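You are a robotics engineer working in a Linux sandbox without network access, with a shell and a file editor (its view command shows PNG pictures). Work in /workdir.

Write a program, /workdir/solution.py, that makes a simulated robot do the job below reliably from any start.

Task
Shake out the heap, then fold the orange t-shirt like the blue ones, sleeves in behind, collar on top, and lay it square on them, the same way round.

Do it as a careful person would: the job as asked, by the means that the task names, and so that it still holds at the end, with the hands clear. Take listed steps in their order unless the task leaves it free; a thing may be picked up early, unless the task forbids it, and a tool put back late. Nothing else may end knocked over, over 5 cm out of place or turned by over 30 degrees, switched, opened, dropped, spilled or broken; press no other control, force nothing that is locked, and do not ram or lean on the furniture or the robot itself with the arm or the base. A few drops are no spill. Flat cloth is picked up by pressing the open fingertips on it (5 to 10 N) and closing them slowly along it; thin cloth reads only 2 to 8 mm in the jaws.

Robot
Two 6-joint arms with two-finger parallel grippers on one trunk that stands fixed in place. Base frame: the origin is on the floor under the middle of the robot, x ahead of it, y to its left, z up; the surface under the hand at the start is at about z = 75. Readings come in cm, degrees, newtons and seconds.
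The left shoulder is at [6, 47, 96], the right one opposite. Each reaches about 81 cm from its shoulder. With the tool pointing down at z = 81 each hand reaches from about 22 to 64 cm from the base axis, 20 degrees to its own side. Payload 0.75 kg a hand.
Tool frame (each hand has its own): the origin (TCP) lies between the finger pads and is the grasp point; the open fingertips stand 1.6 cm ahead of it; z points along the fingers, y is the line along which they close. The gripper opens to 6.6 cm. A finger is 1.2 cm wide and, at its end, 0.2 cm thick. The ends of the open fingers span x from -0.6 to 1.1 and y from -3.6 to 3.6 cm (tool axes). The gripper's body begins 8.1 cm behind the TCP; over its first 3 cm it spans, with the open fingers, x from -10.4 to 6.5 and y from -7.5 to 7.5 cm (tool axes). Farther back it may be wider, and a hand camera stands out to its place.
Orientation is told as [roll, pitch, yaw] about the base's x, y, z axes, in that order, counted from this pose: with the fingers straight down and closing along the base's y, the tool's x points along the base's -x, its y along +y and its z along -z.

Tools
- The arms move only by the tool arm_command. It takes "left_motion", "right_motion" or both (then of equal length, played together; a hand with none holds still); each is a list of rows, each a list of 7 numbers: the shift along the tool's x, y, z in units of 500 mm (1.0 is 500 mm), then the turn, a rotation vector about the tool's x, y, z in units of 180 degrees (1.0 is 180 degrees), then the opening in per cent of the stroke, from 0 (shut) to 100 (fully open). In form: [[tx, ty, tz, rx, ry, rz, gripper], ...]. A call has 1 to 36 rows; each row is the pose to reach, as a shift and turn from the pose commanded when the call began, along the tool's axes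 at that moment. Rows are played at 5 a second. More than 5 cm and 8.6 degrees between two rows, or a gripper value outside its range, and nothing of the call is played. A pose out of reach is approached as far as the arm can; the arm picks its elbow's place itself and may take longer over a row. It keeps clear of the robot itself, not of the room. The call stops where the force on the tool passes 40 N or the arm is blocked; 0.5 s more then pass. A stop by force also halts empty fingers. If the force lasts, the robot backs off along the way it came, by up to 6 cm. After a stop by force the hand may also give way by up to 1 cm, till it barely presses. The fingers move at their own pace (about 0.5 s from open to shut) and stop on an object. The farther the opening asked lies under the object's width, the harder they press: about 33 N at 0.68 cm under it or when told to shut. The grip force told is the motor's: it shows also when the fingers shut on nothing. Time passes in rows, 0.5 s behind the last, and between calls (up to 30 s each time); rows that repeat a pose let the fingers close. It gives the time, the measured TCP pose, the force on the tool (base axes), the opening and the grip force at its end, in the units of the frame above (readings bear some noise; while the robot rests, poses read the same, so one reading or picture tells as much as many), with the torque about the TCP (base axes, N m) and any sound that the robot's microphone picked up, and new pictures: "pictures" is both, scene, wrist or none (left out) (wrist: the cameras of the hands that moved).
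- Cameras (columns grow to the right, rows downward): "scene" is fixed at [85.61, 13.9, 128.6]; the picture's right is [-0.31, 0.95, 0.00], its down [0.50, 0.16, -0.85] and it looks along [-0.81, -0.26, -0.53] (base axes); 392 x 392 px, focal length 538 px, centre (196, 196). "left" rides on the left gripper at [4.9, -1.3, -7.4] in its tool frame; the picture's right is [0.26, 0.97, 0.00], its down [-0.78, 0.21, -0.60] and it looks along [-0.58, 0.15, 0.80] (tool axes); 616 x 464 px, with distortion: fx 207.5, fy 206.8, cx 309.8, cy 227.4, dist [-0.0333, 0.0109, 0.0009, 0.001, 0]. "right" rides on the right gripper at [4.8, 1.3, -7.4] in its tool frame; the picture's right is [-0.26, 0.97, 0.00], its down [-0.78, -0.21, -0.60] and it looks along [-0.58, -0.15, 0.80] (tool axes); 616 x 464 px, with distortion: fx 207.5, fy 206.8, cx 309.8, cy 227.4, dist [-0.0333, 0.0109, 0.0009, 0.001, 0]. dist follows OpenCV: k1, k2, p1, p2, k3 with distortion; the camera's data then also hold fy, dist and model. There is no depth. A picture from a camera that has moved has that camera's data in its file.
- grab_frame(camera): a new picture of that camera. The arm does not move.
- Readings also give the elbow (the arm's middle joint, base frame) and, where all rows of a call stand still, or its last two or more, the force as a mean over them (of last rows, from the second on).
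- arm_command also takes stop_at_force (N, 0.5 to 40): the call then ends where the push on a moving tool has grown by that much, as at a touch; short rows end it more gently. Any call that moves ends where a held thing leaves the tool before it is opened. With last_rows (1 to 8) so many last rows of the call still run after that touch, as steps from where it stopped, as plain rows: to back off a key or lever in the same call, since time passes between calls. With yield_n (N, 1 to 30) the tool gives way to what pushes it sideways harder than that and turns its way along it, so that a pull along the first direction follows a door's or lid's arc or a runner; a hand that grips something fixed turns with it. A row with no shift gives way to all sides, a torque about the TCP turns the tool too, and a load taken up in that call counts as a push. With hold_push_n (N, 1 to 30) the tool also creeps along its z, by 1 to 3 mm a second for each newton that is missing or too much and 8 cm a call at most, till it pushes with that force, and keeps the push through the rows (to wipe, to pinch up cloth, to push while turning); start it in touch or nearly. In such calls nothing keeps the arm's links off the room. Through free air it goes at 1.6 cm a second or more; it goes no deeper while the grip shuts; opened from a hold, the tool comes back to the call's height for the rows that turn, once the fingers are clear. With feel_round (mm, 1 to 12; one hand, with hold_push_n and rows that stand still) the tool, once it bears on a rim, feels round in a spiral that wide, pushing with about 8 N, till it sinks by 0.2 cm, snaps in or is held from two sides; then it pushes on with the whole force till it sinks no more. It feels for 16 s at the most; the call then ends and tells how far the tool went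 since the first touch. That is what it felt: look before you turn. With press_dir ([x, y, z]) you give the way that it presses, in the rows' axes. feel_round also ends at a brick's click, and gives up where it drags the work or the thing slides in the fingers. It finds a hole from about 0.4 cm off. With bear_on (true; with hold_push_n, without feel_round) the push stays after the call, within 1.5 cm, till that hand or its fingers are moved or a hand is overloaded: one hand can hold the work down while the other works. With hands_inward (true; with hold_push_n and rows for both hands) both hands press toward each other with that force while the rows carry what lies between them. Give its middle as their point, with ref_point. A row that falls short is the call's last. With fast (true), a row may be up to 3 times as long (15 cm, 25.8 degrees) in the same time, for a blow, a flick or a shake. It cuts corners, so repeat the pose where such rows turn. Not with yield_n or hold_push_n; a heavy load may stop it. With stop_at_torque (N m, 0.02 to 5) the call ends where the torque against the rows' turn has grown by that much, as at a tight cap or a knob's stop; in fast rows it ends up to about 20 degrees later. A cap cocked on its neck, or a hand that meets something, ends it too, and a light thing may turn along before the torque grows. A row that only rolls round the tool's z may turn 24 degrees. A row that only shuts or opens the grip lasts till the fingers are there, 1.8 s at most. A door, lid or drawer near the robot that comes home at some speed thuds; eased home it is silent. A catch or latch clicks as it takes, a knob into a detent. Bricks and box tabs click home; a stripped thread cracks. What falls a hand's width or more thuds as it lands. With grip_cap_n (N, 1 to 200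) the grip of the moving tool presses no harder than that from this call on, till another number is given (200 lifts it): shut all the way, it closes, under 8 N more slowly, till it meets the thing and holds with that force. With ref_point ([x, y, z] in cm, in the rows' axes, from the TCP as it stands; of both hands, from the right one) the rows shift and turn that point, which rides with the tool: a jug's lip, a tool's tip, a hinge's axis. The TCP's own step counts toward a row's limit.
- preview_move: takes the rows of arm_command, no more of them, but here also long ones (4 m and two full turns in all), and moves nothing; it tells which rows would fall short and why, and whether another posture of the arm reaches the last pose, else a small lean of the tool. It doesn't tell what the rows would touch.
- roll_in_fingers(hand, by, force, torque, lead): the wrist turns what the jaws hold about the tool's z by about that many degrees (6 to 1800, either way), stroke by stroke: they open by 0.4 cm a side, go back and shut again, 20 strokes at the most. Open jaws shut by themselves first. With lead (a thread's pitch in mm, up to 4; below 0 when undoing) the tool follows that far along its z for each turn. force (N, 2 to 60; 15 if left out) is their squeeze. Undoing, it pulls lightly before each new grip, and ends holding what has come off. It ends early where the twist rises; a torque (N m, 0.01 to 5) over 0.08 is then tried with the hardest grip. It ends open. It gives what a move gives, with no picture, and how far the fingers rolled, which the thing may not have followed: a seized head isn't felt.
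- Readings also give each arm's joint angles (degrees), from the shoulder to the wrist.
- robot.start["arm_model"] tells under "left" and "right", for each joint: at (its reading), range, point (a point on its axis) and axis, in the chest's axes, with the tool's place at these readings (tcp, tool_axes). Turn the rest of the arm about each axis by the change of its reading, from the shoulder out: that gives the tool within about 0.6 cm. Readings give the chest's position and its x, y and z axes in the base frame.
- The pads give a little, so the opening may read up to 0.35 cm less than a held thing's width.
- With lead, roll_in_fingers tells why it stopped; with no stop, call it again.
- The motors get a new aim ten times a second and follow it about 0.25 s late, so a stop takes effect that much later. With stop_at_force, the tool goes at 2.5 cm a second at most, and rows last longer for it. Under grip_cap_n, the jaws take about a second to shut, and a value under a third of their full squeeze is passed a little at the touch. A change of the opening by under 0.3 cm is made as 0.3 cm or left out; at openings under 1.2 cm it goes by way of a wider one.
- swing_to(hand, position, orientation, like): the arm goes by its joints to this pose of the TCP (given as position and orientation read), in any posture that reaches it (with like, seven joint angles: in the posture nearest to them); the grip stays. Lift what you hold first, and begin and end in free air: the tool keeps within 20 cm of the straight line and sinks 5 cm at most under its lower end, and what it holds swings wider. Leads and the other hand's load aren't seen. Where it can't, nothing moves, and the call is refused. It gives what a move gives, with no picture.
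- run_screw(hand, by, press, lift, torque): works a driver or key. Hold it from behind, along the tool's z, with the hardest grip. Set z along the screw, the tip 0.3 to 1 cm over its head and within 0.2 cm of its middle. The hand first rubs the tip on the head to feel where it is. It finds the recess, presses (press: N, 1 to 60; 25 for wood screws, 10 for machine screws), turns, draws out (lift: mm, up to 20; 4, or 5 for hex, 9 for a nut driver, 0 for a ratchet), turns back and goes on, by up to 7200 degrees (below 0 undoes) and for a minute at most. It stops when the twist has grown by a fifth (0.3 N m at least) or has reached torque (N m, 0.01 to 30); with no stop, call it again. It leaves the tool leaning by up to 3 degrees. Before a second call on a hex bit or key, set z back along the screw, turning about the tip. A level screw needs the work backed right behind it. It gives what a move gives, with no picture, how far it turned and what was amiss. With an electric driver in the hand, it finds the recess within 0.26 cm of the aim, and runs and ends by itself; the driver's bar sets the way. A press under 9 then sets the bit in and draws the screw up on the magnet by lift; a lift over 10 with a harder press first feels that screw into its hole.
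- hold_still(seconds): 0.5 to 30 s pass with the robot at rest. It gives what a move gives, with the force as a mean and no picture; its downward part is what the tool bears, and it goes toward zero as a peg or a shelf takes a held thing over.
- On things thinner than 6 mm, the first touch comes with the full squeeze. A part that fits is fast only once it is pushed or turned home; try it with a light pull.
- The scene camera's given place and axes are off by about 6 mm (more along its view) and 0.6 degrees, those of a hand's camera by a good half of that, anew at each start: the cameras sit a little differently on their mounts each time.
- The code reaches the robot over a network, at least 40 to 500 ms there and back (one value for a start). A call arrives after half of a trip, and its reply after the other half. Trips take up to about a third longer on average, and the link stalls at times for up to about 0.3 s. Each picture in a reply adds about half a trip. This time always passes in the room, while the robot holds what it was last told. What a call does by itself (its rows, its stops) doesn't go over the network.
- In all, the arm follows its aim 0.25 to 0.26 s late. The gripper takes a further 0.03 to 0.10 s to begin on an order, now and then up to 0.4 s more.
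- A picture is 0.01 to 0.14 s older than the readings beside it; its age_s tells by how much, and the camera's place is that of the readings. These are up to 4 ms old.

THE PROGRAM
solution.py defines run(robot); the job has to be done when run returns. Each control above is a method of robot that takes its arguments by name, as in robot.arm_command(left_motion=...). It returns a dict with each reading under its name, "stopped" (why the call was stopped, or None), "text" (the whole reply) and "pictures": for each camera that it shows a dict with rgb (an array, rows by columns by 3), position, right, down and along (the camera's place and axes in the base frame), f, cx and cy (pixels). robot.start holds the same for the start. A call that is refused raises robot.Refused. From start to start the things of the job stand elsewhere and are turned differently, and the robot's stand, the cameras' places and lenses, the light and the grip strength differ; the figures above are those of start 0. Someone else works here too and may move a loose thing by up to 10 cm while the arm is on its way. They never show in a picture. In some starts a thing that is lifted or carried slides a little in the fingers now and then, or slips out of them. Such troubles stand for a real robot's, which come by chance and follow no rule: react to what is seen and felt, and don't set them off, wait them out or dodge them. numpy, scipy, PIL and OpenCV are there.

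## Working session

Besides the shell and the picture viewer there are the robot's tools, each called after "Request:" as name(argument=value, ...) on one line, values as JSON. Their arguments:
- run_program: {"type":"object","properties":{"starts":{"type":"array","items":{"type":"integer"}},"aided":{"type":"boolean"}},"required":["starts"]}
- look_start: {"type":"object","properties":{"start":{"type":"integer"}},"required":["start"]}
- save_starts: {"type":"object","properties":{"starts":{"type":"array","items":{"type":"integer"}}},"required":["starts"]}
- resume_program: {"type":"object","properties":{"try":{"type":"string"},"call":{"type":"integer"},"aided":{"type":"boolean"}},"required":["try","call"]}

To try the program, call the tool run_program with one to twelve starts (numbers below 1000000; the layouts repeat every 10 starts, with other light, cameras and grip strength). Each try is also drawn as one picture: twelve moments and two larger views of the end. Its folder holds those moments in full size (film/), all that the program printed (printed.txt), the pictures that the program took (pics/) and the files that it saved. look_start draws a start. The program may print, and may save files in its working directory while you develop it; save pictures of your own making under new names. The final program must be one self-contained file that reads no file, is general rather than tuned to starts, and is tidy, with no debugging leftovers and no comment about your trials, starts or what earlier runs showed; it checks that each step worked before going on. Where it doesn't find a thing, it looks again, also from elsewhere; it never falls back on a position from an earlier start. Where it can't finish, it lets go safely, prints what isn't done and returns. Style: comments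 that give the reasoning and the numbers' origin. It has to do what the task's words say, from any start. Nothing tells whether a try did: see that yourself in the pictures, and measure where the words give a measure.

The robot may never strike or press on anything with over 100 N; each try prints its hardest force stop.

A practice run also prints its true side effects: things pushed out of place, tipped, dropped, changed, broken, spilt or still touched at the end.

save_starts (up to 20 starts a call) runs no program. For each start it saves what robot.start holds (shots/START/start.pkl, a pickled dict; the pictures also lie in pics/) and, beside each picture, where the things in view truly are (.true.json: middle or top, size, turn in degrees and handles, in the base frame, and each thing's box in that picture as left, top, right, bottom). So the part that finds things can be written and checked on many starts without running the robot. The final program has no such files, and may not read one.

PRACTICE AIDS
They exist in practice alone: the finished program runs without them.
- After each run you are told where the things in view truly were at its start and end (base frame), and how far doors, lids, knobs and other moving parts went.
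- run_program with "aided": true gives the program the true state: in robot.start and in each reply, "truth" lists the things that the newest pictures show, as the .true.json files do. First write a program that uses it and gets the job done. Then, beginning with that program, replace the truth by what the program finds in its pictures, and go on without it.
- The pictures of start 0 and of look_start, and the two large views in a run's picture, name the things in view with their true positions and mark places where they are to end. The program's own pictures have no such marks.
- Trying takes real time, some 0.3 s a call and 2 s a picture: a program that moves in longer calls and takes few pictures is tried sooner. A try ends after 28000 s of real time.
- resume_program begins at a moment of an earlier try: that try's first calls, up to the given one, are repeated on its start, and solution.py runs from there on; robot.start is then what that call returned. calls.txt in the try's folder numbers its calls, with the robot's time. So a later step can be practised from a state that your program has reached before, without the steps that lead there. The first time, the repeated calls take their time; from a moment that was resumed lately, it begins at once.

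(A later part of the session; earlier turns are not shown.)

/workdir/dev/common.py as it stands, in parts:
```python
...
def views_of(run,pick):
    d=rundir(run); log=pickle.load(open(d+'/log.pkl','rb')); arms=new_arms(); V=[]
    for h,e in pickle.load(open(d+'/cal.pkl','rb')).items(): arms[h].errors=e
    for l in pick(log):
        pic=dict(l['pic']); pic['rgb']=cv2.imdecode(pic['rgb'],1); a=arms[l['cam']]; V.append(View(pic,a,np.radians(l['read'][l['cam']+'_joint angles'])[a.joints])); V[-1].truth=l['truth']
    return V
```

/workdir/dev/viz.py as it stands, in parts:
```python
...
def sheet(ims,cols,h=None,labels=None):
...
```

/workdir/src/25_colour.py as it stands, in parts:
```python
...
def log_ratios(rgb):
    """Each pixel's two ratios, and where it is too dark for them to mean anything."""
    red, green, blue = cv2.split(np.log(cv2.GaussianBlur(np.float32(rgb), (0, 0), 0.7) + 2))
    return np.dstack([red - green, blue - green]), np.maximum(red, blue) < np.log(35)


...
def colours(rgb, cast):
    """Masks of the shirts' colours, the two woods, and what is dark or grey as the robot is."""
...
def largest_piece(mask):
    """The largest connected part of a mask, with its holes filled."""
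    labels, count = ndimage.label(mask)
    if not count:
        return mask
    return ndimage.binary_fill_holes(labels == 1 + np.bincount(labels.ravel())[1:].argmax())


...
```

Request:
run_program(starts=[30,31,32,33,34,35,36,37,38,39], aided=true)

```text
start 30: the program ran to its end; ended at 321 s after 163 calls; force stops 0; side effects: none; picture: runs/036_start30/film.png
truly, at the start (base frame, cm): orange t-shirt middle [41.2, -8.8, 77.1], its own corners (two of the hem, then the upper outer ends) [[38.5, -18.5, 75.2], [42.6, -15.2, 77.1], [52.8, -12.7, 75.3], [34.2, -1.7, 75.1]], the middle of its top edge [50.3, -8.3, 75.8], 27% lying open; folded blue t-shirt middle [42.1, -44.4, 78.0], turned -102.0 degrees; folded blue t-shirt middle [41.6, -46.0, 76.0], turned -105.0 degrees; screwdriver middle [59.2, 26.3, 75.8], turned -70.0 degrees; test button middle [65.0, 12.0, 77.0], slid to -0.0 (shut 0.0, open 0.3)
truly, at the end (base frame, cm): orange t-shirt middle [42.4, -44.6, 80.4], its own corners (two of the hem, then the upper outer ends) [[46.5, -45.4, 80.5], [43.5, -45.9, 80.6], [47.3, -43.3, 81.4], [47.7, -42.8, 80.4]], the middle of its top edge [51.4, -48.0, 77.9], 30% lying open; folded blue t-shirt middle [42.1, -44.4, 78.0], turned -102.0 degrees; folded blue t-shirt middle [41.6, -46.0, 76.0], turned -105.0 degrees
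truly, parts that move: test button slides from 0 (shut) to 3 (open) mm: -0 at the start, -0 to -0 on the way, -0 at the end; charger switch slides from 0 (shut) to 14 (open) mm: 0 at the start, 0 to 0 on the way, 0 at the end; green box lid turns from 0 (shut) to 115 (open) degrees: -0 at the start, -0 to -0 on the way, -0 at the end
real 954 s, robot 321 s, 163 calls, 48 pictures

start 31: the program ran to its end; ended at 822 s after 423 calls; force stops 0; side effects: bear tee is still touched; picture: runs/036_start31/film.png
truly, at the start (base frame, cm): orange t-shirt middle [41.1, -3.7, 77.1], its own corners (two of the hem, then the upper outer ends) [[35.8, -12.2, 75.2], [40.7, -10.2, 77.1], [51.2, -10.7, 75.3], [36.5, 5.1, 75.1]], the middle of its top edge [50.1, -5.7, 75.8], 27% lying open; folded blue t-shirt middle [42.7, -41.8, 78.0], turned -88.0 degrees; folded blue t-shirt middle [42.5, -42.6, 76.0], turned -91.0 degrees
truly, at the end (base frame, cm): orange t-shirt middle [42.8, -0.4, 75.6], its own corners (two of the hem, then the upper outer ends) [[24.9, -12.6, 75.2], [26.6, 10.8, 76.0], [47.0, 11.5, 77.5], [49.6, -14.1, 75.4]], the middle of its top edge [57.7, -0.1, 76.0], 86% lying open; test button middle [65.0, 12.0, 77.0], slid to -0.0 (shut 0.0, open 0.3); battery tester middle [69.0, 12.0, 76.5], turned -90.0 degrees; screwdriver middle [59.2, 26.3, 75.8], turned -70.0 degrees; battery charger middle [78.0, 27.0, 76.9], turned -90.0 degrees; rechargeable battery middle [83.0, 13.4, 75.9], turned -84.0 degrees; green box lid middle [84.7, 12.9, 77.8], turned to -0.0 degrees (shut 0.0, open 115.0); rechargeable battery middle [85.0, 13.0, 75.9], turned -84.0 degrees; green box middle [85.0, 13.0, 76.1], turned -84.0 degrees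; folded blue t-shirt middle [42.7, -41.8, 78.0], turned -88.0 degrees; folded blue t-shirt middle [42.5, -42.6, 76.0], turned -91.0 degrees; rechargeable battery middle [87.1, 12.6, 75.9], turned -84.0 degrees; duster middle [59.0, 48.0, 75.3], its own corners [[50.4, 54.5, 75.1], [50.4, 53.9, 75.3], [50.8, 54.0, 75.4], [51.2, 54.3, 75.6]], 27% lying open
truly, parts that move: charger switch slides from 0 (shut) to 14 (open) mm: 0 at the start, 0 to 0 on the way, 0 at the end; test button slides from 0 (shut) to 3 (open) mm: -0 at the start, -0 to -0 on the way, -0 at the end; green box lid turns from 0 (shut) to 115 (open) degrees: -0 at the start, -0 to -0 on the way, -0 at the end
FAILED TimeoutError('cap')
real 3000 s, robot 822 s, 423 calls, 105 pictures

start 32: the program ran to its end; ended at 612 s after 366 calls; force stops 0; side effects: none; picture: runs/036_start32/film.png
truly, at the start (base frame, cm): orange t-shirt middle [39.3, 1.2, 77.1], its own corners (two of the hem, then the upper outer ends) [[36.9, -8.6, 75.2], [40.9, -5.2, 77.1], [51.1, -2.4, 75.3], [32.1, 8.1, 75.1]], the middle of its top edge [48.4, 2.0, 75.8], 27% lying open; screwdriver middle [59.2, 36.3, 75.8], turned -70.0 degrees; test button middle [65.0, 22.0, 77.0], slid to -0.0 (shut 0.0, open 0.3); battery tester middle [69.0, 22.0, 76.5], turned -90.0 degrees; folded blue t-shirt middle [42.5, -31.9, 78.0], turned -89.0 degrees; folded blue t-shirt middle [42.2, -32.8, 76.0], turned -91.0 degrees; charger switch middle [75.0, 39.4, 77.9], slid to 0.0 (shut 0.0, open 1.4); duster middle [59.0, 58.0, 75.3], its own corners [[50.4, 64.5, 75.1], [50.4, 63.9, 75.3], [50.8, 64.0, 75.4], [51.2, 64.3, 75.6]], 27% lying open; battery charger middle [78.0, 37.0, 76.9],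 turned -90.0 degrees
truly, at the end (base frame, cm): orange t-shirt middle [41.3, -32.3, 80.4], its own corners (two of the hem, then the upper outer ends) [[48.8, -28.8, 79.5], [44.4, -34.5, 79.8], [45.1, -30.0, 81.0], [47.8, -27.4, 80.2]], the middle of its top edge [50.2, -34.6, 79.2], 29% lying open; folded blue t-shirt middle [42.5, -31.9, 78.0], turned -89.0 degrees; folded blue t-shirt middle [42.2, -32.8, 76.0], turned -91.0 degrees
truly, parts that move: test button slides from 0 (shut) to 3 (open) mm: -0 at the start, -0 to -0 on the way, -0 at the end; charger switch slides from 0 (shut) to 14 (open) mm: 0 at the start, 0 to 0 on the way, 0 at the end; tester spring slides from 0 (shut) to 3 (open) mm: -0 at the start, -0 to -0 on the way, -0 at the end; green box lid turns from 0 (shut) to 115 (open) degrees: -0 at the start, -0 to -0 on the way, -0 at the end
real 1921 s, robot 612 s, 366 calls, 96 pictures

start 33: the program ran to its end; ended at 860 s after 496 calls; force stops 0; side effects: bear tee is still touched; picture: runs/036_start33/film.png
truly, at the start (base frame, cm): orange t-shirt middle [33.4, -1.8, 77.1], its own corners (two of the hem, then the upper outer ends) [[28.3, -10.4, 75.2], [33.1, -8.3, 77.1], [43.6, -8.6, 75.3], [28.6, 6.9, 75.1]], the middle of its top edge [42.4, -3.7, 75.8], 27% lying open; folded blue t-shirt middle [32.2, -45.7, 78.0], turned -82.0 degrees; folded blue t-shirt middle [32.2, -46.1, 76.0], turned -85.0 degrees; test button middle [55.0, 12.0, 77.0], slid to -0.0 (shut 0.0, open 0.3); screwdriver middle [49.2, 26.3, 75.8], turned -70.0 degrees; battery tester middle [59.0, 12.0, 76.5], turned -90.0 degrees
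truly, at the end (base frame, cm): orange t-shirt middle [33.1, -6.8, 76.3], its own corners (two of the hem, then the upper outer ends) [[25.5, -19.0, 80.9], [41.0, -7.8, 77.1], [27.1, 14.7, 79.0], [46.5, -19.0, 75.2]], the middle of its top edge [42.0, 1.9, 75.3], 59% lying open; folded blue t-shirt middle [31.8, -44.9, 78.0], turned -81.0 degrees; folded blue t-shirt middle [32.0, -45.8, 76.0], turned -84.0 degrees; screwdriver middle [49.2, 26.3, 75.8], turned -70.0 degrees; test button middle [55.0, 12.0, 77.0], slid to -0.0 (shut 0.0, open 0.3); battery tester middle [59.0, 12.0, 76.5], turned -90.0 degrees; duster middle [49.0, 48.0, 75.3], its own corners [[40.4, 54.5, 75.1], [40.4, 53.9, 75.3], [40.8, 54.0, 75.4], [41.2, 54.3, 75.6]], 27% lying open; battery charger middle [68.0, 27.0, 76.9], turned -90.0 degrees
truly, parts that move: test button slides from 0 (shut) to 3 (open) mm: -0 at the start, -0 to -0 on the way, -0 at the end; green box lid turns from 0 (shut) to 115 (open) degrees: -0 at the start, -0 to -0 on the way, -0 at the end; charger switch slides from 0 (shut) to 14 (open) mm: 0 at the start, 0 to 0 on the way, 0 at the end; tester needle turns from 0 (shut) to 85 (open) degrees: 0 at the start, 0 to 0 on the way, 0 at the end; tester spring slides from 0 (shut) to 3 (open) mm: -0 at the start, -0 to -0 on the way, -0 at the end
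FAILED TimeoutError('cap')
real 3017 s, robot 860 s, 496 calls, 131 pictures

start 34: the program ran to its end; ended at 324 s after 163 calls; force stops 0; side effects: none; picture: runs/036_start34/film.png
truly, at the start (base frame, cm): orange t-shirt middle [37.1, -12.4, 77.1], its own corners (two of the hem, then the upper outer ends) [[28.7, -17.8, 75.2], [33.9, -18.1, 77.1], [43.2, -23.1, 75.3], [36.8, -2.4, 75.1]], the middle of its top edge [44.3, -18.1, 75.8], 27% lying open; test button middle [60.0, 7.0, 77.0], slid to -0.0 (shut 0.0, open 0.3); screwdriver middle [54.2, 21.3, 75.8], turned -70.0 degrees; battery tester middle [64.0, 7.0, 76.5], turned -90.0 degrees; folded blue t-shirt middle [37.6, -47.3, 78.0], turned -85.0 degrees; folded blue t-shirt middle [37.6, -48.0, 76.0], turned -88.0 degrees; charger switch middle [70.0, 24.4, 77.9], slid to 0.0 (shut 0.0, open 1.4)
truly, at the end (base frame, cm): orange t-shirt middle [37.5, -46.7, 80.4], its own corners (two of the hem, then the upper outer ends) [[44.2, -45.8, 80.4], [40.7, -48.6, 79.9], [42.5, -44.1, 80.7], [40.2, -38.5, 79.3]], the middle of its top edge [46.5, -46.4, 79.0], 29% lying open; folded blue t-shirt middle [37.6, -47.3, 78.0], turned -85.0 degrees; folded blue t-shirt middle [37.6, -48.0, 76.0], turned -88.0 degrees
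truly, parts that move: test button slides from 0 (shut) to 3 (open) mm: -0 at the start, -0 to -0 on the way, -0 at the end; charger switch slides from 0 (shut) to 14 (open) mm: 0 at the start, 0 to 0 on the way, 0 at the end; green box lid turns from 0 (shut) to 115 (open) degrees: -0 at the start, -0 to -0 on the way, -0 at the end; tester spring slides from 0 (shut) to 3 (open) mm: -0 at the start, -0 to -0 on the way, -0 at the end; tester needle turns from 0 (shut) to 85 (open) degrees: 0 at the start, 0 to 0 on the way, 0 at the end; front charger spring slides from 0 (shut) to 3 (open) mm: -0 at the start, -0 to -0 on the way, -0 at the end; back charger spring slides from 0 (shut) to 3 (open) mm: -0 at the start, -0 to -0 on the way, -0 at the end
real 921 s, robot 324 s, 163 calls, 48 pictures

start 35: the program ran to its end; ended at 871 s after 440 calls; force stops 0; side effects: bear tee is still touched; picture: runs/036_start35/film.png
truly, at the start (base frame, cm): orange t-shirt middle [30.0, -9.9, 77.1], its own corners (two of the hem, then the upper outer ends) [[25.6, -18.9, 75.2], [30.3, -16.4, 77.1], [40.8, -15.8, 75.3], [24.5, -1.6, 75.1]], the middle of its top edge [39.1, -11.0, 75.8], 26% lying open; folded blue t-shirt middle [31.0, -44.5, 78.0], turned -94.0 degrees; test button middle [55.0, 12.0, 77.0], slid to -0.0 (shut 0.0, open 0.3); folded blue t-shirt middle [30.7, -45.8, 76.0], turned -97.0 degrees; screwdriver middle [49.2, 26.3, 75.8], turned -70.0 degrees; battery tester middle [59.0, 12.0, 76.5], turned -90.0 degrees
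truly, at the end (base frame, cm): orange t-shirt middle [33.2, -8.9, 79.0], its own corners (two of the hem, then the upper outer ends) [[36.6, -8.7, 75.2], [32.3, 7.9, 76.0], [33.2, 3.0, 75.3], [33.0, -24.3, 92.2]], the middle of its top edge [34.2, -14.8, 75.5], 39% lying open; test button middle [55.0, 12.0, 77.0], slid to -0.0 (shut 0.0, open 0.3); folded blue t-shirt middle [31.0, -44.5, 78.0], turned -94.0 degrees; screwdriver middle [49.2, 26.3, 75.8], turned -70.0 degrees; battery tester middle [59.0, 12.0, 76.5], turned -90.0 degrees; folded blue t-shirt middle [30.7, -45.8, 76.0], turned -97.0 degrees; battery charger middle [68.0, 27.0, 76.9], turned -90.0 degrees; rechargeable battery middle [73.0, 13.4, 75.9], turned -84.0 degrees; green box lid middle [74.7, 13.0, 77.8], turned to -0.0 degrees (shut 0.0, open 115.0); green box middle [75.0, 13.0, 76.1], turned -84.0 degrees; rechargeable battery middle [75.0, 13.0, 75.9], turned -84.0 degrees; duster middle [49.0, 48.0, 75.3], its own corners [[40.4, 54.5, 75.1], [40.4, 53.9, 75.3], [40.8, 54.0, 75.4], [41.2, 54.3, 75.6]], 27% lying open; rechargeable battery middle [77.1, 12.6, 75.9], turned -84.0 degrees
truly, parts that move: test button slides from 0 (shut) to 3 (open) mm: -0 at the start, -0 to -0 on the way, -0 at the end; green box lid turns from 0 (shut) to 115 (open) degrees: -0 at the start, -0 to -0 on the way, -0 at the end; charger switch slides from 0 (shut) to 14 (open) mm: 0 at the start, 0 to 0 on the way, 0 at the end; tester needle turns from 0 (shut) to 85 (open) degrees: 0 at the start, 0 to 0 on the way, 0 at the end; tester spring slides from 0 (shut) to 3 (open) mm: -0 at the start, -0 to -0 on the way, -0 at the end
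FAILED TimeoutError('cap')
real 3010 s, robot 871 s, 440 calls, 113 pictures

start 36: the program ran to its end; ended at 794 s after 389 calls; force stops 0; side effects: none; picture: runs/036_start36/film.png
truly, at the start (base frame, cm): orange t-shirt middle [47.7, 0.0, 77.1], its own corners (two of the hem, then the upper outer ends) [[38.9, -4.8, 75.2], [44.2, -5.5, 77.1], [53.1, -11.0, 75.3], [48.0, 10.0, 75.1]], the middle of its top edge [54.6, -6.1, 75.8], 27% lying open; folded blue t-shirt middle [41.9, -31.6, 78.0], turned -86.0 degrees; folded blue t-shirt middle [41.8, -32.4, 76.0], turned -89.0 degrees
truly, at the end (base frame, cm): orange t-shirt middle [41.7, -31.9, 80.5], its own corners (two of the hem, then the upper outer ends) [[48.2, -30.5, 79.5], [45.7, -33.4, 80.3], [44.2, -28.9, 81.7], [44.9, -28.1, 80.2]], the middle of its top edge [50.9, -33.4, 79.1], 27% lying open; folded blue t-shirt middle [41.9, -31.6, 78.0], turned -86.0 degrees; folded blue t-shirt middle [41.8, -32.4, 76.0], turned -89.0 degrees
truly, parts that move: test button slides from 0 (shut) to 3 (open) mm: -0 at the start, -0 to -0 on the way, -0 at the end; tester spring slides from 0 (shut) to 3 (open) mm: -0 at the start, -0 to -0 on the way, -0 at the end; green box lid turns from 0 (shut) to 115 (open) degrees: -0 at the start, -0 to -0 on the way, -0 at the end
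real 2735 s, robot 793 s, 389 calls, 104 pictures

start 37: the program ran to its end; ended at 890 s after 456 calls; force stops 0; side effects: bear tee is still touched; picture: runs/036_start37/film.png
truly, at the start (base frame, cm): orange t-shirt middle [36.0, -2.5, 77.1], its own corners (two of the hem, then the upper outer ends) [[29.5, -10.1, 75.2], [34.6, -8.8, 77.1], [44.9, -10.9, 75.3], [32.7, 6.9, 75.1]], the middle of its top edge [44.5, -5.8, 75.8], 26% lying open; test button middle [55.0, 12.0, 77.0], slid to -0.0 (shut 0.0, open 0.3); folded blue t-shirt middle [37.8, -41.3, 78.0], turned -79.0 degrees; screwdriver middle [49.2, 26.3, 75.8], turned -70.0 degrees; folded blue t-shirt middle [37.8, -41.6, 76.0], turned -82.0 degrees; battery tester middle [59.0, 12.0, 76.5], turned -90.0 degrees
truly, at the end (base frame, cm): orange t-shirt middle [31.1, -12.5, 81.0], its own corners (two of the hem, then the upper outer ends) [[37.7, -11.2, 75.3], [25.7, 3.9, 75.8], [34.0, -5.2, 75.2], [33.1, -25.8, 87.5]], the middle of its top edge [33.0, -21.9, 84.7], 29% lying open; folded blue t-shirt middle [37.8, -41.3, 78.0], turned -79.0 degrees; folded blue t-shirt middle [37.8, -41.6, 76.0], turned -82.0 degrees; screwdriver middle [49.2, 26.3, 75.8], turned -70.0 degrees; battery tester middle [59.0, 12.0, 76.5], turned -90.0 degrees
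truly, parts that move: test button slides from 0 (shut) to 3 (open) mm: -0 at the start, -0 to -0 on the way, -0 at the end; charger switch slides from 0 (shut) to 14 (open) mm: 0 at the start, 0 to 0 on the way, 0 at the end; green box lid turns from 0 (shut) to 115 (open) degrees: -0 at the start, -0 to -0 on the way, -0 at the end; tester needle turns from 0 (shut) to 85 (open) degrees: 0 at the start, 0 to 0 on the way, 0 at the end; tester spring slides from 0 (shut) to 3 (open) mm: -0 at the start, -0 to -0 on the way, -0 at the end
FAILED TimeoutError('cap')
real 3004 s, robot 890 s, 456 calls, 113 pictures

start 38: the program ran to its end; ended at 184 s after 90 calls; force stops 0; side effects: none; picture: runs/036_start38/film.png
truly, at the start (base frame, cm): orange t-shirt middle [49.6, 5.9, 77.1], its own corners (two of the hem, then the upper outer ends) [[43.7, -2.2, 75.2], [48.7, -0.5, 77.1], [59.2, -1.8, 75.3], [45.6, 15.1, 75.1]], the middle of its top edge [58.4, 3.3, 75.8], 26% lying open; folded blue t-shirt middle [42.2, -33.2, 78.0], turned -83.0 degrees; folded blue t-shirt middle [42.2, -33.7, 76.0], turned -86.0 degrees; screwdriver middle [59.2, 36.3, 75.8], turned -70.0 degrees; test button middle [65.0, 22.0, 77.0], slid to -0.0 (shut 0.0, open 0.3); battery tester middle [69.0, 22.0, 76.5], turned -90.0 degrees
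truly, at the end (base frame, cm): orange t-shirt middle [49.6, 5.9, 77.1], its own corners (two of the hem, then the upper outer ends) [[43.7, -2.2, 75.2], [48.7, -0.5, 77.1], [59.2, -1.8, 75.3], [45.6, 15.1, 75.1]], the middle of its top edge [58.4, 3.3, 75.8], 26% lying open; folded blue t-shirt middle [42.2, -33.2, 78.0], turned -83.0 degrees; folded blue t-shirt middle [42.2, -33.7, 76.0], turned -86.0 degrees; screwdriver middle [59.2, 36.3, 75.8], turned -70.0 degrees; artificial plant middle [63.3, -51.6, 78.1], turned -129.0 degrees
truly, parts that move: test button slides from 0 (shut) to 3 (open) mm: -0 at the start, -0 to -0 on the way, -0 at the end; charger switch slides from 0 (shut) to 14 (open) mm: 0 at the start, 0 to 0 on the way, 0 at the end
FAILED Trouble('no print shows on the blue shirt')
real 194 s, robot 183 s, 90 calls, 45 pictures

start 39: the program ran to its end; ended at 877 s after 549 calls; force stops 0; side effects: bear tee is still touched; picture: runs/036_start39/film.png
truly, at the start (base frame, cm): orange t-shirt middle [36.6, -18.4, 77.1], its own corners (two of the hem, then the upper outer ends) [[29.4, -25.4, 75.2], [34.6, -24.7, 77.1], [44.7, -27.7, 75.3], [34.2, -8.8, 75.1]], the middle of its top edge [44.7, -22.6, 75.8], 27% lying open; test button middle [55.0, 2.0, 77.0], slid to -0.0 (shut 0.0, open 0.3); folded blue t-shirt middle [32.3, -52.3, 78.0], turned -81.0 degrees; folded blue t-shirt middle [32.3, -52.7, 76.0], turned -84.0 degrees; screwdriver middle [49.2, 16.3, 75.8], turned -70.0 degrees; battery tester middle [59.0, 2.0, 76.5], turned -90.0 degrees
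truly, at the end (base frame, cm): orange t-shirt middle [30.6, -9.8, 111.6], its own corners (two of the hem, then the upper outer ends) [[34.0, -14.9, 96.6], [32.2, -5.0, 101.4], [24.8, -9.0, 109.6], [27.6, -6.4, 102.8]], the middle of its top edge [28.8, -15.4, 116.3], 14% lying open; duster middle [49.0, 38.0, 75.3], its own corners [[40.4, 44.5, 75.1], [40.4, 43.9, 75.3], [40.8, 44.0, 75.4], [41.2, 44.3, 75.6]], 27% lying open; screwdriver middle [49.2, 16.3, 75.8], turned -70.0 degrees
truly, parts that move: test button slides from 0 (shut) to 3 (open) mm: -0 at the start, -0 to -0 on the way, -0 at the end; charger switch slides from 0 (shut) to 14 (open) mm: 0 at the start, 0 to 0 on the way, 0 at the end; green box lid turns from 0 (shut) to 115 (open) degrees: -0 at the start, -0 to -0 on the way, -0 at the end; front charger spring slides from 0 (shut) to 3 (open) mm: -0 at the start, -0 to -0 on the way, -0 at the end; tester spring slides from 0 (shut) to 3 (open) mm: -0 at the start, -0 to -0 on the way, -0 at the end
FAILED TimeoutError('cap')
real 3004 s, robot 877 s, 549 calls, 175 pictures
```

```bash
cd /workdir; cat > dev/brief.sh <<'E'
#!/bin/bash
# brief.sh run : one line for each event that matters
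for d in /workdir/runs/$1*; do echo "== $(basename $d)"; grep "lay at\|PRINT\|profile\|packet orange\|edges\|TRUE\|> hang_and_lay\|> pick_\|FAILED\|bench" $d/log.txt | grep -v "> choose" | sed 's/ t[0-9]* / /; s/PRINT Trying again://; s/score /s/; s/overlap /o/; s/worst /w/; s/angle /a/; s/lay at //; s/> hang_and_lay/HANG/; s/> pick_from_heap/HEAP/; s/> pick_to_turn/TURN/; s/ open .*//; s/  */ /g' | awk '{ if ($2=="HANG"||$2=="HEAP"||$2=="TURN") printf " -> %s", $2; else printf "\n%s", $0 } END {print ""}' | cut -c1-${2:-150}; done
E
chmod +x dev/brief.sh; dev/brief.sh 036
```

```text
== 036_start30

#24 bench [42.5 0. ]
#36 [55.5 -4.8] a58 s24 o0.24 w22.1 up 0 sh 0 hem 0 -> HEAP
#65 [46.3 7.1] a32 s47 o0.58 w14.5 up 0 sh 1 hem 0 -> HANG
#82 [60.5 -0.8] a-2 s110 o0.95 w1.0 up 0 sh 1 hem 1
#126 profile 7.3/-7.6 7.7/-7.7 7.5/-7.3 7.3/-6.9 7.0/-6.5 6.6/-6.4 6.3/-6.3 u -34.2..-0.5
#140 packet orange [32.8 0.8] a-179 size [15.2 15.4] top 3.0 star [-2. 0.2] fill 0.93
#161 packet orange [ 43.4 -44.7] a-17 size [17.8 15.6] top 6.5 star [-3. -0.2] fill 0.93
#161 edges [ 0.1 0.1 1.6 -0.4] turn -4
#161 TRUE corners [[10.0, 7.2], [-5.8, 7.1], [-8.9, -6.0], [8.5, -8.3]] neck [ 9.8 -1.6] top 83.0 pile seen [ 0.5 -0.1] -1
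== 036_start31

#24 bench [42. 0.]
#36 [47.4 0.3] a45 s22 o0.25 w20.1 up 0 sh 0 hem 0 -> HEAP
#65 [47.7 5.9] a29 s44 o0.58 w15.6 up 0 sh 1 hem 0 -> HANG
#82 [58.5 0.7] a3 s96 o0.93 w2.2 up 0 sh 1 hem 1
#126 profile 6.9/-7.9 7.0/-8.3 7.0/-8.2 7.1/-7.9 6.8/-6.9 6.2/-6.0 5.8/-5.1 u -34.8..-0.7
#140 packet orange [30.1 -1.3] a-176 size [16.4 15.4] top 3.0 star [-4.2 0.2] fill 0.92
#161 packet orange [ 43.3 -41.3] a-11 size [16.6 15.5] top 6.5 star [-4.3 -0.1] fill 0.94
#161 edges [ 0.2 -0.2 0.6 0.2] turn -11
#161 TRUE corners [[9.3, 5.2], [-5.2, 9.3], [-8.7, -4.9], [6.2, -8.6]] neck [ 8.2 -2. ] top 82.8 pile seen [0.1 0.5] -2
#161 the shirt does not lie square on the pile.
#167 [ 40.5 -66.6] a-90 s25 o0.17 w23.7 up 0 sh 0 hem 0 -> HEAP
#211 [ 21.7 -16.2] a-128 s48 o0.54 w15.7 up 0 sh 0 hem 1 -> HANG
#228 [ 47.6 -14.7] a-74 s68 o0.80 w7.4 up 0 sh 1 hem 0 -> HEAP
#257 [ 42.1 -15. ] a-51 s48 o0.54 w15.5 up 0 sh 1 hem 0 -> HANG
#264 a pinch caught no cloth.
#272 [ 41.4 -15.9] a-51 s42 o0.52 w15.0 up 0 sh 1 hem 0 -> HANG
#289 [58.6 -0.1] a-4 s100 o0.93 w2.4 up 0 sh 1 hem 1
#333 profile 5.4/-7.8 5.8/-7.3 5.6/-7.0 5.7/-6.3 5.4/-5.2 4.9/-5.2 4.5/-5.6 u -33.8..-0.0
#347 packet orange [31.6 0.7] a180 size [16.6 12.7] top 3.0 star [-3.7 -1.3] fill 0.82
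#347 the shirt is not folded neatly.
#353 [58.4 4.9] a-5 s22 o0.14 w24.8 up 0 sh 0 hem 0 -> HEAP
#397 [41.3 13.5] a52 s46 o0.55 w14.9 up 0 sh 1 hem 0 -> HANG
#414 [58.3 -0.6] a-2 s78 o0.87 w4.9 up 0 sh 1 hem 0 -> HANG
#423 FAILED = f(self, *a, **k)
#423 PRINT FAILED TimeoutError('cap')
== 036_start32

#24 bench [42.5 0. ]
#36 [53.4 6.1] a61 s23 o0.24 w22.2 up 0 sh 0 hem 0 -> HEAP
#65 [48.3 5.7] a27 s45 o0.58 w16.4 up 0 sh 1 hem 0 -> HANG
#82 [58.8 0.5] a3 s99 o0.93 w3.1 up 0 sh 1 hem 1
#168 the sides do not stay folded in.
#174 [21.8 0. ] a-171 s36 o0.49 w18.9 up 0 sh 0 hem 0 -> HEAP
#203 [25.4 18.1] a119 s36 o0.55 w15.9 up 0 sh 0 hem 0 -> HEAP
#247 [21.7 17.5] a122 s37 o0.54 w13.6 up 0 sh 0 hem 0 -> HEAP
#276 [48.2 7.4] a33 s68 o0.66 w15.3 up 0 sh 1 hem 0 -> HANG
#293 [59.3 0. ] a3 s105 o0.94 w1.4 up 0 sh 1 hem 1
#329 profile 7.2/-7.8 7.3/-7.6 7.5/-7.3 7.0/-7.0 7.1/-7.0 6.9/-7.1 6.9/-6.9 u -34.7..0.3
#343 packet orange [31.4 -1.7] a-176 size [17.5 15.5] top 2.5 star [-4. -0.2] fill 0.92
#364 packet orange [ 42.4 -32.7] a-11 size [17.5 16.3] top 6.0 star [-4.1 -0.4] fill 0.93
#364 edges [-1.4 -0.9 0.5 -0.6] turn -9
#364 TRUE corners [[8.9, 5.3], [-6.7, 8.1], [-10.2, -6.1], [5.3, -9.6]] neck [ 7.7 -2.8] top 83.2 pile seen [ 0.3 -0.3] -3
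== 036_start33

#24 bench [38.5 -4. ]
#36 [21.5 -7.6] a-116 s23 o0.26 w21.2 up 0 sh 0 hem 0 -> HEAP
#65 [44.3 4.1] a38 s64 o0.67 w12.0 up 0 sh 1 hem 0 -> HANG
#82 [55.7 -3.5] a2 s110 o0.95 w1.4 up 0 sh 1 hem 1
#119 a pinch caught no cloth.
#139 profile 6.7/-8.0 7.1/-8.1 7.7/-7.9 7.7/-8.1 7.1/-7.9 6.3/-6.9 5.4/-6.4 u -34.6..-0.2
#153 packet orange [26. -5.3] a-174 size [19.8 15.8] top 2.5 star [-3.5 -0.7] fill 0.94
#153 the shirt is not folded neatly.
#159 [ 2.9 -12.4] a-174 s31 o0.47 w18.8 up 1 sh 0 hem 0 -> HEAP
#203 [ 45.8 -13.8] a-35 s72 o0.68 w13.3 up 0 sh 1 hem 0 -> HANG
#220 [55.5 -3.7] a-0 s107 o0.95 w1.3 up 0 sh 1 hem 1
#256 profile 6.4/-8.4 6.8/-8.0 7.2/-7.6 7.6/-7.6 7.4/-7.4 7.2/-7.4 6.6/-7.4 u -34.5..-0.3
#270 packet orange [26.8 -4.4] a-176 size [18.4 16. ] top 2.0 star [-2.9 -0.8] fill 0.95
#291 packet orange [ 32.7 -45.8] a6 size [18.5 16.1] top 5.5 star [-3.1 -1. ] fill 0.94
#291 edges [-0.1 -0.4 1.8 -0.4] turn -1
#291 TRUE corners [[8.9, -8.5], [9.7, 7.0], [-6.6, 7.7], [-7.7, -7.1]] neck [10. -1.6] top 82.9 pile seen [-0.4 0.2] -1
#291 the shirt does not lie square on the pile.
#297 [ 34.9 -71.7] a-80 s30 o0.22 w18.8 up 0 sh 0 hem 0 -> HEAP
#304 a pinch caught no cloth.
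#311 [ 32. -71.3] a-85 s28 o0.22 w15.6 up 0 sh 0 hem 0 -> HEAP
#318 a pinch caught no cloth.
#325 [ 38. -33.1] a38 s24 o0.16 w22.5 up 0 sh 0 hem 0 -> HEAP
#354 [ 17.5 -23.8] a-118 s35 o0.51 w11.6 up 0 sh 0 hem 0 -> HEAP
#383 [ 19.3 -20.6] a-124 s50 o0.61 w10.9 up 0 sh 0 hem 1 -> HANG
#383 the shirt's edge is not where its pattern has it.
#389 [ 19.3 -20.6] a-123 s50 o0.61 w10.8 up 0 sh 0 hem 1 -> HANG
#396 a pinch caught no cloth.
#404 [ 19.4 -19.8] a-123 s53 o0.62 w11.2 up 0 sh 0 hem 1 -> HANG
#421 [52.9 -1.7] a7 s59 o0.79 w7.2 up 1 sh 1 hem 0 -> HANG
#421 the shirt's edge is not where its pattern has it.
#427 [52.8 -1.7] a7 s59 o0.79 w7.2 up 1 sh 1 hem 0 -> HEAP
#456 [ 45.2 -12.6] a-35 s78 o0.74 w11.1 up 1 sh 1 hem 0 -> HANG
#467 the shirt does not come to lie flat.
#475 [55.2 -3.9] a-2 s107 o0.95 w1.8 up 1 sh 1 hem 1 -> TURN
#496 FAILED = f(self, *a, **k)
#496 PRINT FAILED TimeoutError('cap')
== 036_start34

#24 bench [39.5 -3. ]
#36 [ 24. -12.9] a-143 s23 o0.25 w20.8 up 0 sh 0 hem 0 -> HEAP
#65 [44.7 3.4] a30 s44 o0.60 w12.7 up 0 sh 1 hem 0 -> HANG
#82 [56.4 -3. ] a-1 s100 o0.94 w1.3 up 0 sh 1 hem 1
#126 profile 6.7/-7.5 7.0/-7.8 7.0/-7.8 6.7/-8.3 6.7/-7.9 6.0/-7.2 6.0/-7.0 u -34.6..-0.7
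#140 packet orange [27.6 -3.2] a180 size [18.2 15. ] top 2.5 star [-3.3 -0.2] fill 0.94
#161 packet orange [ 37.6 -46.6] a1 size [17.7 16.4] top 6.0 star [-3.4 -0.8] fill 0.91
#161 edges [-0. 0.9 0.8 1. ] turn -1
#161 TRUE corners [[8.2, -6.7], [8.8, 9.1], [-6.5, 8.3], [-8.5, -5.8]] neck [8.9 0.1] top 83.0 pile seen [-0.4 -0.4] -3
== 036_start35

#24 bench [38.5 -5. ]
#36 [ 42.4 -13.3] a33 s22 o0.25 w22.7 up 0 sh 0 hem 0 -> HEAP
#65 [43.3 2. ] a34 s51 o0.61 w11.7 up 0 sh 1 hem 0 -> HANG
#82 [55.6 -4.6] a-0 s108 o0.95 w1.0 up 0 sh 1 hem 1
#119 a pinch caught no cloth.
#139 profile 6.6/-7.4 7.2/-7.4 7.5/-7.1 7.7/-7.1 7.1/-6.7 6.3/-5.9 6.1/-5.1 u -34.4..-0.1
#153 packet orange [26.2 -4.2] a-174 size [20.7 16.1] top 2.5 star [-3.9 -0. ] fill 0.89
#153 the shirt is not folded neatly.
#159 [21.9 21.6] a95 s29 o0.37 w18.4 up 1 sh 0 hem 0 -> HEAP
#160 a move was cut short (out of reach).
#167 [22. 21.6] a95 s28 o0.36 w18.5 up 1 sh 0 hem 0 -> HEAP
#211 [46.9 3.6] a36 s73 o0.69 w13.9 up 0 sh 1 hem 0 -> HANG
#228 [56.2 -5.4] a0 s113 o0.95 w1.2 up 0 sh 1 hem 1
#272 profile 6.2/-7.4 6.3/-7.9 6.5/-7.9 6.3/-8.1 6.4/-7.4 6.2/-7.0 6.2/-6.8 u -34.3..-0.2
#286 packet orange [26.1 -5.8] a-171 size [19.9 14.9] top 3.0 star [-4.4 -0.5] fill 0.89
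#286 the shirt is not folded neatly.
#292 [ 3.6 -14. ] a-172 s31 o0.41 w19.9 up 1 sh 0 hem 0 -> HEAP
#336 [ 45.3 -15.3] a-39 s68 o0.66 w13.7 up 0 sh 1 hem 0 -> HANG
#353 [55.1 -4.7] a3 s113 o0.96 w0.9 up 0 sh 1 hem 1
#389 profile 6.5/-7.9 7.1/-7.7 7.4/-7.2 7.5/-7.2 7.5/-7.3 7.4/-7.4 6.7/-7.3 u -34.2..-0.1
#403 packet orange [25.4 -6.2] a-172 size [19.4 15.4] top 2.5 star [-3.3 0.1] fill 0.92
#403 the shirt is not folded neatly.
#409 [ 1.3 -3.6] a-175 s31 o0.51 w17.5 up 1 sh 0 hem 0 -> HEAP
#440 FAILED ^^^^^^^^^^^^^^^^^^^^^^^^^^^^^^^^^^^^^^^^
#440 PRINT FAILED TimeoutError('cap')
== 036_start36

#24 bench [42. 0.]
#36 [61.5 -5.9] a16 s23 o0.25 w22.9 up 0 sh 0 hem 0 -> HEAP
#65 [47.2 6. ] a29 s42 o0.58 w15.3 up 0 sh 1 hem 0 -> HANG
#82 [58.5 0.8] a4 s89 o0.92 w3.9 up 0 sh 1 hem 1
#118 profile 5.7/-7.3 5.9/-7.2 5.7/-6.8 5.7/-6.8 5.4/-6.6 5.8/-7.2 5.8/-7.4 u -34.3..0.4
#132 packet orange [32.1 -1.9] a-168 size [16.3 13.9] top 3.0 star [-3.9 0. ] fill 0.90
#132 the shirt is not folded neatly.
#138 [56.2 8.6] a12 s26 o0.19 w21.5 up 0 sh 0 hem 0 -> HEAP
#182 [49. -9.] a-35 s63 o0.64 w16.2 up 0 sh 1 hem 0 -> HANG
#199 [58.3 -0.4] a-2 s97 o0.93 w2.6 up 0 sh 1 hem 1
#235 profile 6.5/-7.9 6.7/-7.1 6.8/-6.4 7.0/-5.6 7.4/-5.4 8.0/-6.6 8.1/-6.9 u -33.3..0.0
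#249 packet orange [30.3 0.8] a173 size [16.8 16.8] top 2.5 star [-4.2 0.2] fill 0.81
#249 the shirt is not folded neatly.
#255 [55.7 -3.6] a-1 s26 o0.21 w21.5 up 0 sh 0 hem 0 -> HEAP
#299 [49.4 -8.9] a-36 s68 o0.66 w16.3 up 0 sh 1 hem 0 -> HANG
#316 [58.4 -0.9] a-3 s104 o0.95 w1.1 up 0 sh 1 hem 1
#352 profile 6.3/-7.7 7.1/-7.5 7.3/-7.1 7.5/-7.0 6.8/-7.0 6.0/-6.8 5.7/-6.7 u -34.4..-0.2
#366 packet orange [30.7 0.6] a178 size [17.7 15.3] top 2.5 star [-3.7 0.5] fill 0.94
#387 packet orange [ 42.5 -32.4] a-6 size [17.5 14.8] top 6.5 star [-3.6 0.2] fill 0.94
#387 edges [-0.2 -0. 1.5 -0.7] turn -8
#387 TRUE corners [[10.3, 5.2], [-5.3, 7.8], [-9.1, -6.3], [6.4, -9.0]] neck [ 8.9 -2.4] top 82.8 pile seen [-0. -0.4] -2
== 036_start37

#24 bench [39. -4.]
#36 [50.7 -4.4] a34 s23 o0.24 w22.6 up 0 sh 0 hem 0 -> HEAP
#65 [43.8 2.3] a31 s43 o0.59 w12.5 up 0 sh 1 hem 0 -> HANG
#82 [55.9 -3.6] a3 s111 o0.95 w1.2 up 0 sh 1 hem 1
#126 profile 7.2/-7.0 7.9/-7.8 8.1/-7.7 8.1/-7.7 7.9/-7.5 7.4/-7.1 6.7/-7.1 u -34.4..-0.3
#140 packet orange [27.5 -4.5] a-173 size [16.2 16.3] top 2.5 star [-2. -0.5] fill 0.90
#161 packet orange [ 38.3 -41.9] a1 size [18. 17.1] top 6.0 star [-3.2 -0.7] fill 0.95
#161 edges [-0.3 -0.9 1.6 0.4] turn -6
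#161 TRUE corners [[6.6, -9.4], [10.3, 6.3], [-6.2, 9.1], [-8.4, -6.7]] neck [ 9.3 -1.9] top 82.6 pile seen [-0.3 -0.4] -4
#161 the shirt does not lie square on the pile.
#167 [ 44. -29.5] a38 s22 o0.13 w26.1 up 0 sh 0 hem 0 -> HEAP
#211 [ 18.9 -21.7] a-127 s37 o0.54 w11.7 up 0 sh 0 hem 0 -> HEAP
#240 [ 13.9 -18.3] a-132 s51 o0.61 w9.8 up 0 sh 0 hem 1 -> HANG
#257 [55. -6.1] a-0 s77 o0.88 w3.1 up 1 sh 1 hem 0 -> HANG
#274 [55.4 -4.4] a-5 s108 o0.95 w1.5 up 1 sh 1 hem 1 -> TURN
#303 [42.4 7.7] a35 s56 o0.66 w10.7 up 0 sh 1 hem 0 -> HANG
#320 [55.8 -4. ] a1 s103 o0.94 w3.1 up 0 sh 1 hem 1
#357 a pinch caught no cloth.
#377 profile 7.1/-7.7 7.4/-8.0 7.6/-7.6 7.5/-7.7 7.2/-7.8 6.9/-7.1 6.3/-6.9 u -34.7..-0.2
#391 packet orange [26.2 -4.7] a-178 size [19.1 15.6] top 2.0 star [-3. -0.6] fill 0.95
#391 the shirt is not folded neatly.
#397 [ 25.4 -31.4] a-85 s29 o0.34 w19.2 up 1 sh 0 hem 0 -> HEAP
#441 [ 19.6 -20.4] a-125 s39 o0.56 w12.4 up 0 sh 0 hem 0 -> HEAP
#456 FAILED ^^^^^^^^^^^^^^^^^^^^^^^^^^^^^^^^^^^^^^^^
#456 PRINT FAILED TimeoutError('cap')
== 036_start38

#24 bench [42.5 0. ]
#30 no print shows on the blue shirt.
#54 bench [43. 0.]
#60 no print shows on the blue shirt.
#84 bench [42.5 0. ]
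#90 no print shows on the blue shirt.
#90 FAILED no print shows on the blue shirt
#90 PRINT FAILED Trouble('no print shows on the blue shirt')
== 036_start39

#24 bench [ 37. -11.]
#36 [ 24.4 -21.4] a-131 s22 o0.25 w21.1 up 0 sh 0 hem 0 -> HEAP
#65 [42.8 -3.2] a37 s55 o0.68 w10.1 up 0 sh 1 hem 0 -> HANG
#82 [ 55.4 -11.6] a-3 s109 o0.95 w0.9 up 0 sh 1 hem 1
#87 the left hand cannot reach [ 46. -13. 77.].
#95 [ 55.4 -10.9] a-2 s104 o0.94 w1.0 up 0 sh 1 hem 1
#139 profile 6.7/-8.5 7.2/-8.5 7.2/-8.2 7.0/-8.4 7.0/-7.8 6.9/-6.6 6.6/-5.8 u -33.6..0.2
#139 the left hand cannot pinch at [56. -5.].
#145 [21.3 -4.8] a176 s39 o0.52 w17.5 up 0 sh 0 hem 0 -> HEAP
#189 [43.1 -0.5] a39 s74 o0.70 w11.5 up 0 sh 1 hem 0 -> HANG
#206 [ 55.2 -10.7] a1 s109 o0.95 w2.0 up 0 sh 1 hem 1
#250 profile 7.3/-8.3 7.0/-8.2 6.8/-8.0 6.9/-7.7 6.5/-7.7 6.2/-7.2 5.6/-7.0 u -34.3..-0.2
#264 packet orange [ 24.9 -10.4] a-175 size [15.7 15.7] top 2.5 star [-1.2 -0.9] fill 0.92
#284 packet orange [ 33.5 -51.4] a9 size [18.6 16.5] top 6.5 star [-2.1 -1.5] fill 0.90
#284 edges [0.3 1.1 2.2 1.5] turn 3
#284 TRUE corners [[10.4, -7.3], [9.1, 9.9], [-6.4, 7.8], [-8.3, -5.7]] neck [10.8 0.8] top 83.2 pile seen [ 0.2 -0.3] -3
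#284 the shirt has not stayed neat.
#290 [ 35.1 -34.9] a51 s22 o0.16 w20.5 up 0 sh 0 hem 0 -> HEAP
#297 a pinch caught no cloth.
#304 [ 8.7 -52. ] a-176 s32 o0.37 w17.7 up 1 sh 0 hem 0 -> HEAP
#319 the left hand cannot pinch at [ 30. -16.].
#331 [ 47. -30.6] a27 s23 o0.25 w20.1 up 0 sh 0 hem 0 -> HEAP
#360 [ 14.3 -10.8] a179 s64 o0.68 w9.9 up 0 sh 0 hem 1 -> HANG
#371 a move was cut short (out of reach).
#379 [ 53.7 -12.4] a-1 s90 o0.91 w5.4 up 1 sh 1 hem 1 -> TURN
#408 [17.9 4.9] a119 s69 o0.69 w8.7 up 0 sh 0 hem 1 -> HEAP
#423 the left hand cannot pinch at [ 30. -17.].
#435 [ 10.6 -12.5] a132 s18 o0.19 w16.8 up 0 sh 0 hem 0 -> HEAP
#450 the left hand cannot pinch at [ 35. -26.].
#486 the shirt is not to be seen.
#516 [ 31.8 -44.6] a-42 s15 o0.07 w27.5 up 0 sh 0 hem 0 -> HEAP
#531 the left hand cannot pinch at [ 27. -24.].
#543 [ 38.2 -43.3] a-8 s18 o0.21 w21.2 up 0 sh 0 hem 0 -> HEAP
#549 FAILED ^^^^^^^^^^^^^^^^^^^^^^^^^^^^^^^^^^^^^^^^
#549 PRINT FAILED TimeoutError('cap')
```

```bash
cd /workdir; cat > dev/t20.py <<'E'
exec(open('/workdir/dev/common.py').read())
V=views_of('036_start38',lambda L:L[:15]); print(V[0].arm.cast,V[6].arm.cast); V=V[12:]
ims=[]
for v in V:
    im=v.rgb[...,::-1].copy(); o=im.copy(); o[v.colours['yellow']]=(0,255,255); o[v.colours['blue']]=(255,0,0); ims.append(np.hstack([im[:260,150:470],o[:260,150:470]]))
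cv2.imwrite('/workdir/pics/a.png',sheet(ims,2))
E
python dev/t20.py
```

```text
[-0.   -0.01] [-0.04 -0.  ]
```

View /workdir/pics/a.png

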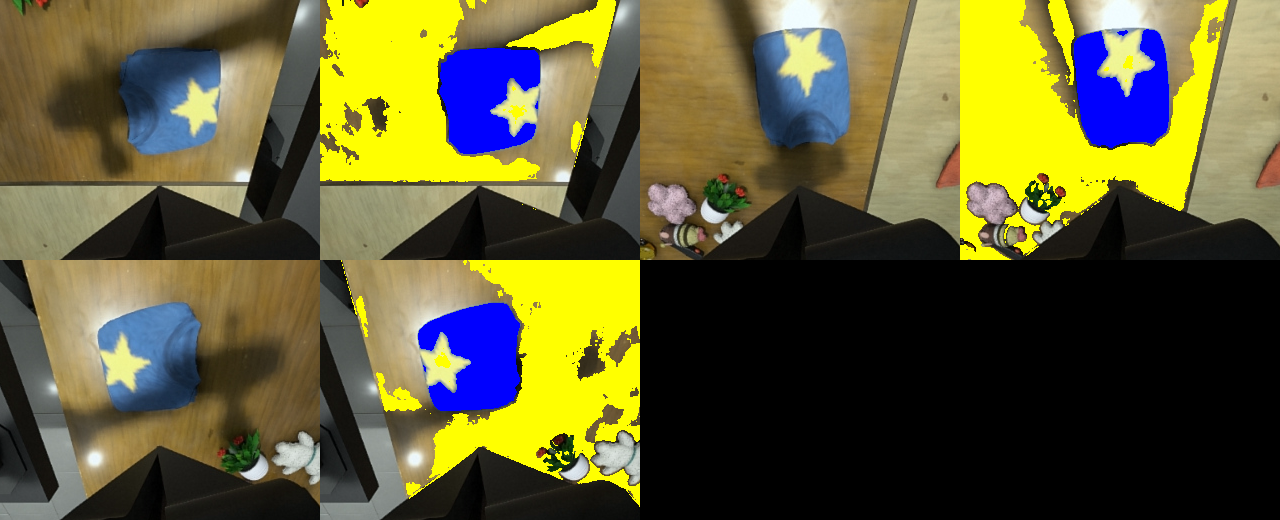

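```bash
cd /workdir; cat > dev/t21.py <<'E'
exec(open('/workdir/dev/common.py').read())
for run in ['036_start3%d'%k for k in range(10)]:
    V=views_of(run,lambda L:L[:15]); v=V[13]
    ra,dark=log_ratios(v.rgb); ra-=v.arm.cast
    bl=largest_piece(v.colours['blue']); hull=np.zeros(bl.shape,np.uint8); cv2.fillPoly(hull,[cv2.convexHull(np.argwhere(bl)[:,::-1].astype(np.int32))],1)
    st=cv2.erode(np.uint8(largest_piece((hull>0)&(ra[...,1]<-0.1))),np.ones((5,5)))>0
    print(run,np.median(v.rgb[st],0),np.median(ra[st],0),np.percentile(ra[st][:,1],90).round(2),'cast',v.arm.cast)
E
python dev/t21.py; python dev/dbg.py 036_start30,036_start33,036_start35,036_start37,036_start39 "[e for e in D if e['tag']=='packet orange' and e['height']<4][:3]" 5 10 "(13,13)"
```

```text
036_start30 [232. 207.  98.] [ 0.1  -0.74] -0.57 cast [ 0.02 -0.01]
036_start31 [176. 158.  71.] [ 0.11 -0.77] -0.6 cast [-0.01 -0.01]
036_start32 [218. 210. 103.] [ 0.09 -0.71] -0.56 cast [-0.05  0.  ]
036_start33 [189. 169.  75.] [ 0.1  -0.76] -0.56 cast [ 0.01 -0.03]
036_start34 [105.  95.  43.] [ 0.11 -0.79] -0.59 cast [-0.02  0.02]
036_start35 [251. 228. 106.] [ 0.08 -0.66] -0.55 cast [ 0.01 -0.03]
036_start36 [190. 176.  86.] [ 0.09 -0.71] -0.56 cast [-0.01  0.  ]
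036_start37 [218. 199.  99.] [ 0.1  -0.73] -0.56 cast [-0.02  0.06]
036_start38 [240. 244. 148.] [ 0.02 -0.49] -0.44 cast [-0.04 -0.  ]
036_start39 [220. 194.  93.] [ 0.1  -0.69] -0.52 cast [0.02 0.02]
9
```

View /workdir/pics/a.png

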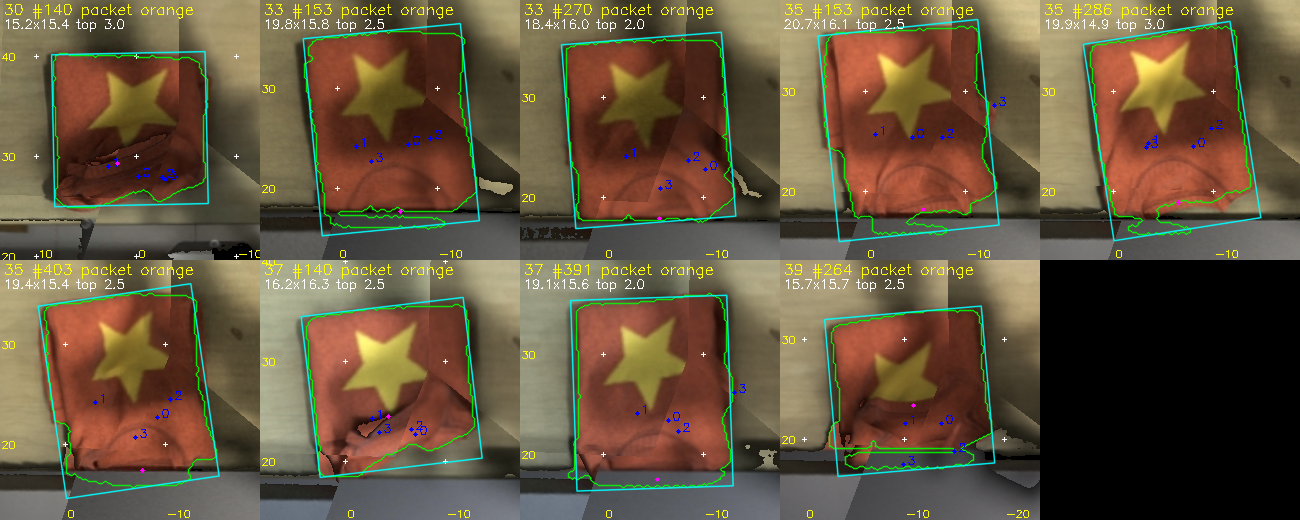

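```bash
cd /workdir; python dev/dbg.py 036_start32,036_start36 "[e for e in D if 'views' in e and 80<e['call']<(170 if '32' in d[-2:] else 120)]" 5 5.6 "(21,23)"; grep -h "landing\|let go" runs/036_start3[0357]/log.txt | grep -A1 "landing right" | grep -v "^--" | sed 's/F \[[^]]*\] //g' | head -14
```

```text
9
#126 t233 landing right [28.1 -5.9 78. ] yaw 88 lean 30
#132 t248 let go | l tip [28.5  6.3 79.1] w 0.36 | r tip [28.4 -5.7 79.1] w 0.22
#139 t234 landing right [ 24.2 -11.4  78. ] yaw 102 lean 30
#145 t247 let go | l tip [23.1  1.1 81.3] w 0.34 | r tip [ 24.9 -11.2  79.2] w 0.25
#256 t432 landing right [ 22.9 -10.3  80. ] yaw 90 lean 30
#262 t445 let go | l tip [23.   1.8 81.3] w 0.59 | r tip [ 23.3 -10.   81. ] w 0.22
#139 t270 landing right [ 23.5 -10.4  79. ] yaw 87 lean 32
#145 t286 let go | l tip [23.5  1.  79.5] w 0.36 | r tip [ 23.9 -10.2  80.5] w 0.20
#272 t532 landing right [ 24.  -11.9  78. ] yaw 100 lean 35
#278 t548 let go | l tip [23.5 -0.8 79.4] w 0.60 | r tip [ 24.3 -11.8  79.2] w 0.20
#389 t764 landing right [ 23.  -12.6  79. ] yaw 103 lean 30
#395 t779 let go | l tip [22.8 -0.8 80.5] w 0.38 | r tip [ 23.8 -12.5  80.3] w 0.28
#126 t233 landing right [ 24.2 -11.3  78. ] yaw 103 lean 30
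#132 t247 let go | l tip [24.4  1.3 81.1] w 0.39 | r tip [ 25.3 -11.2  79.3] w 0.25
```

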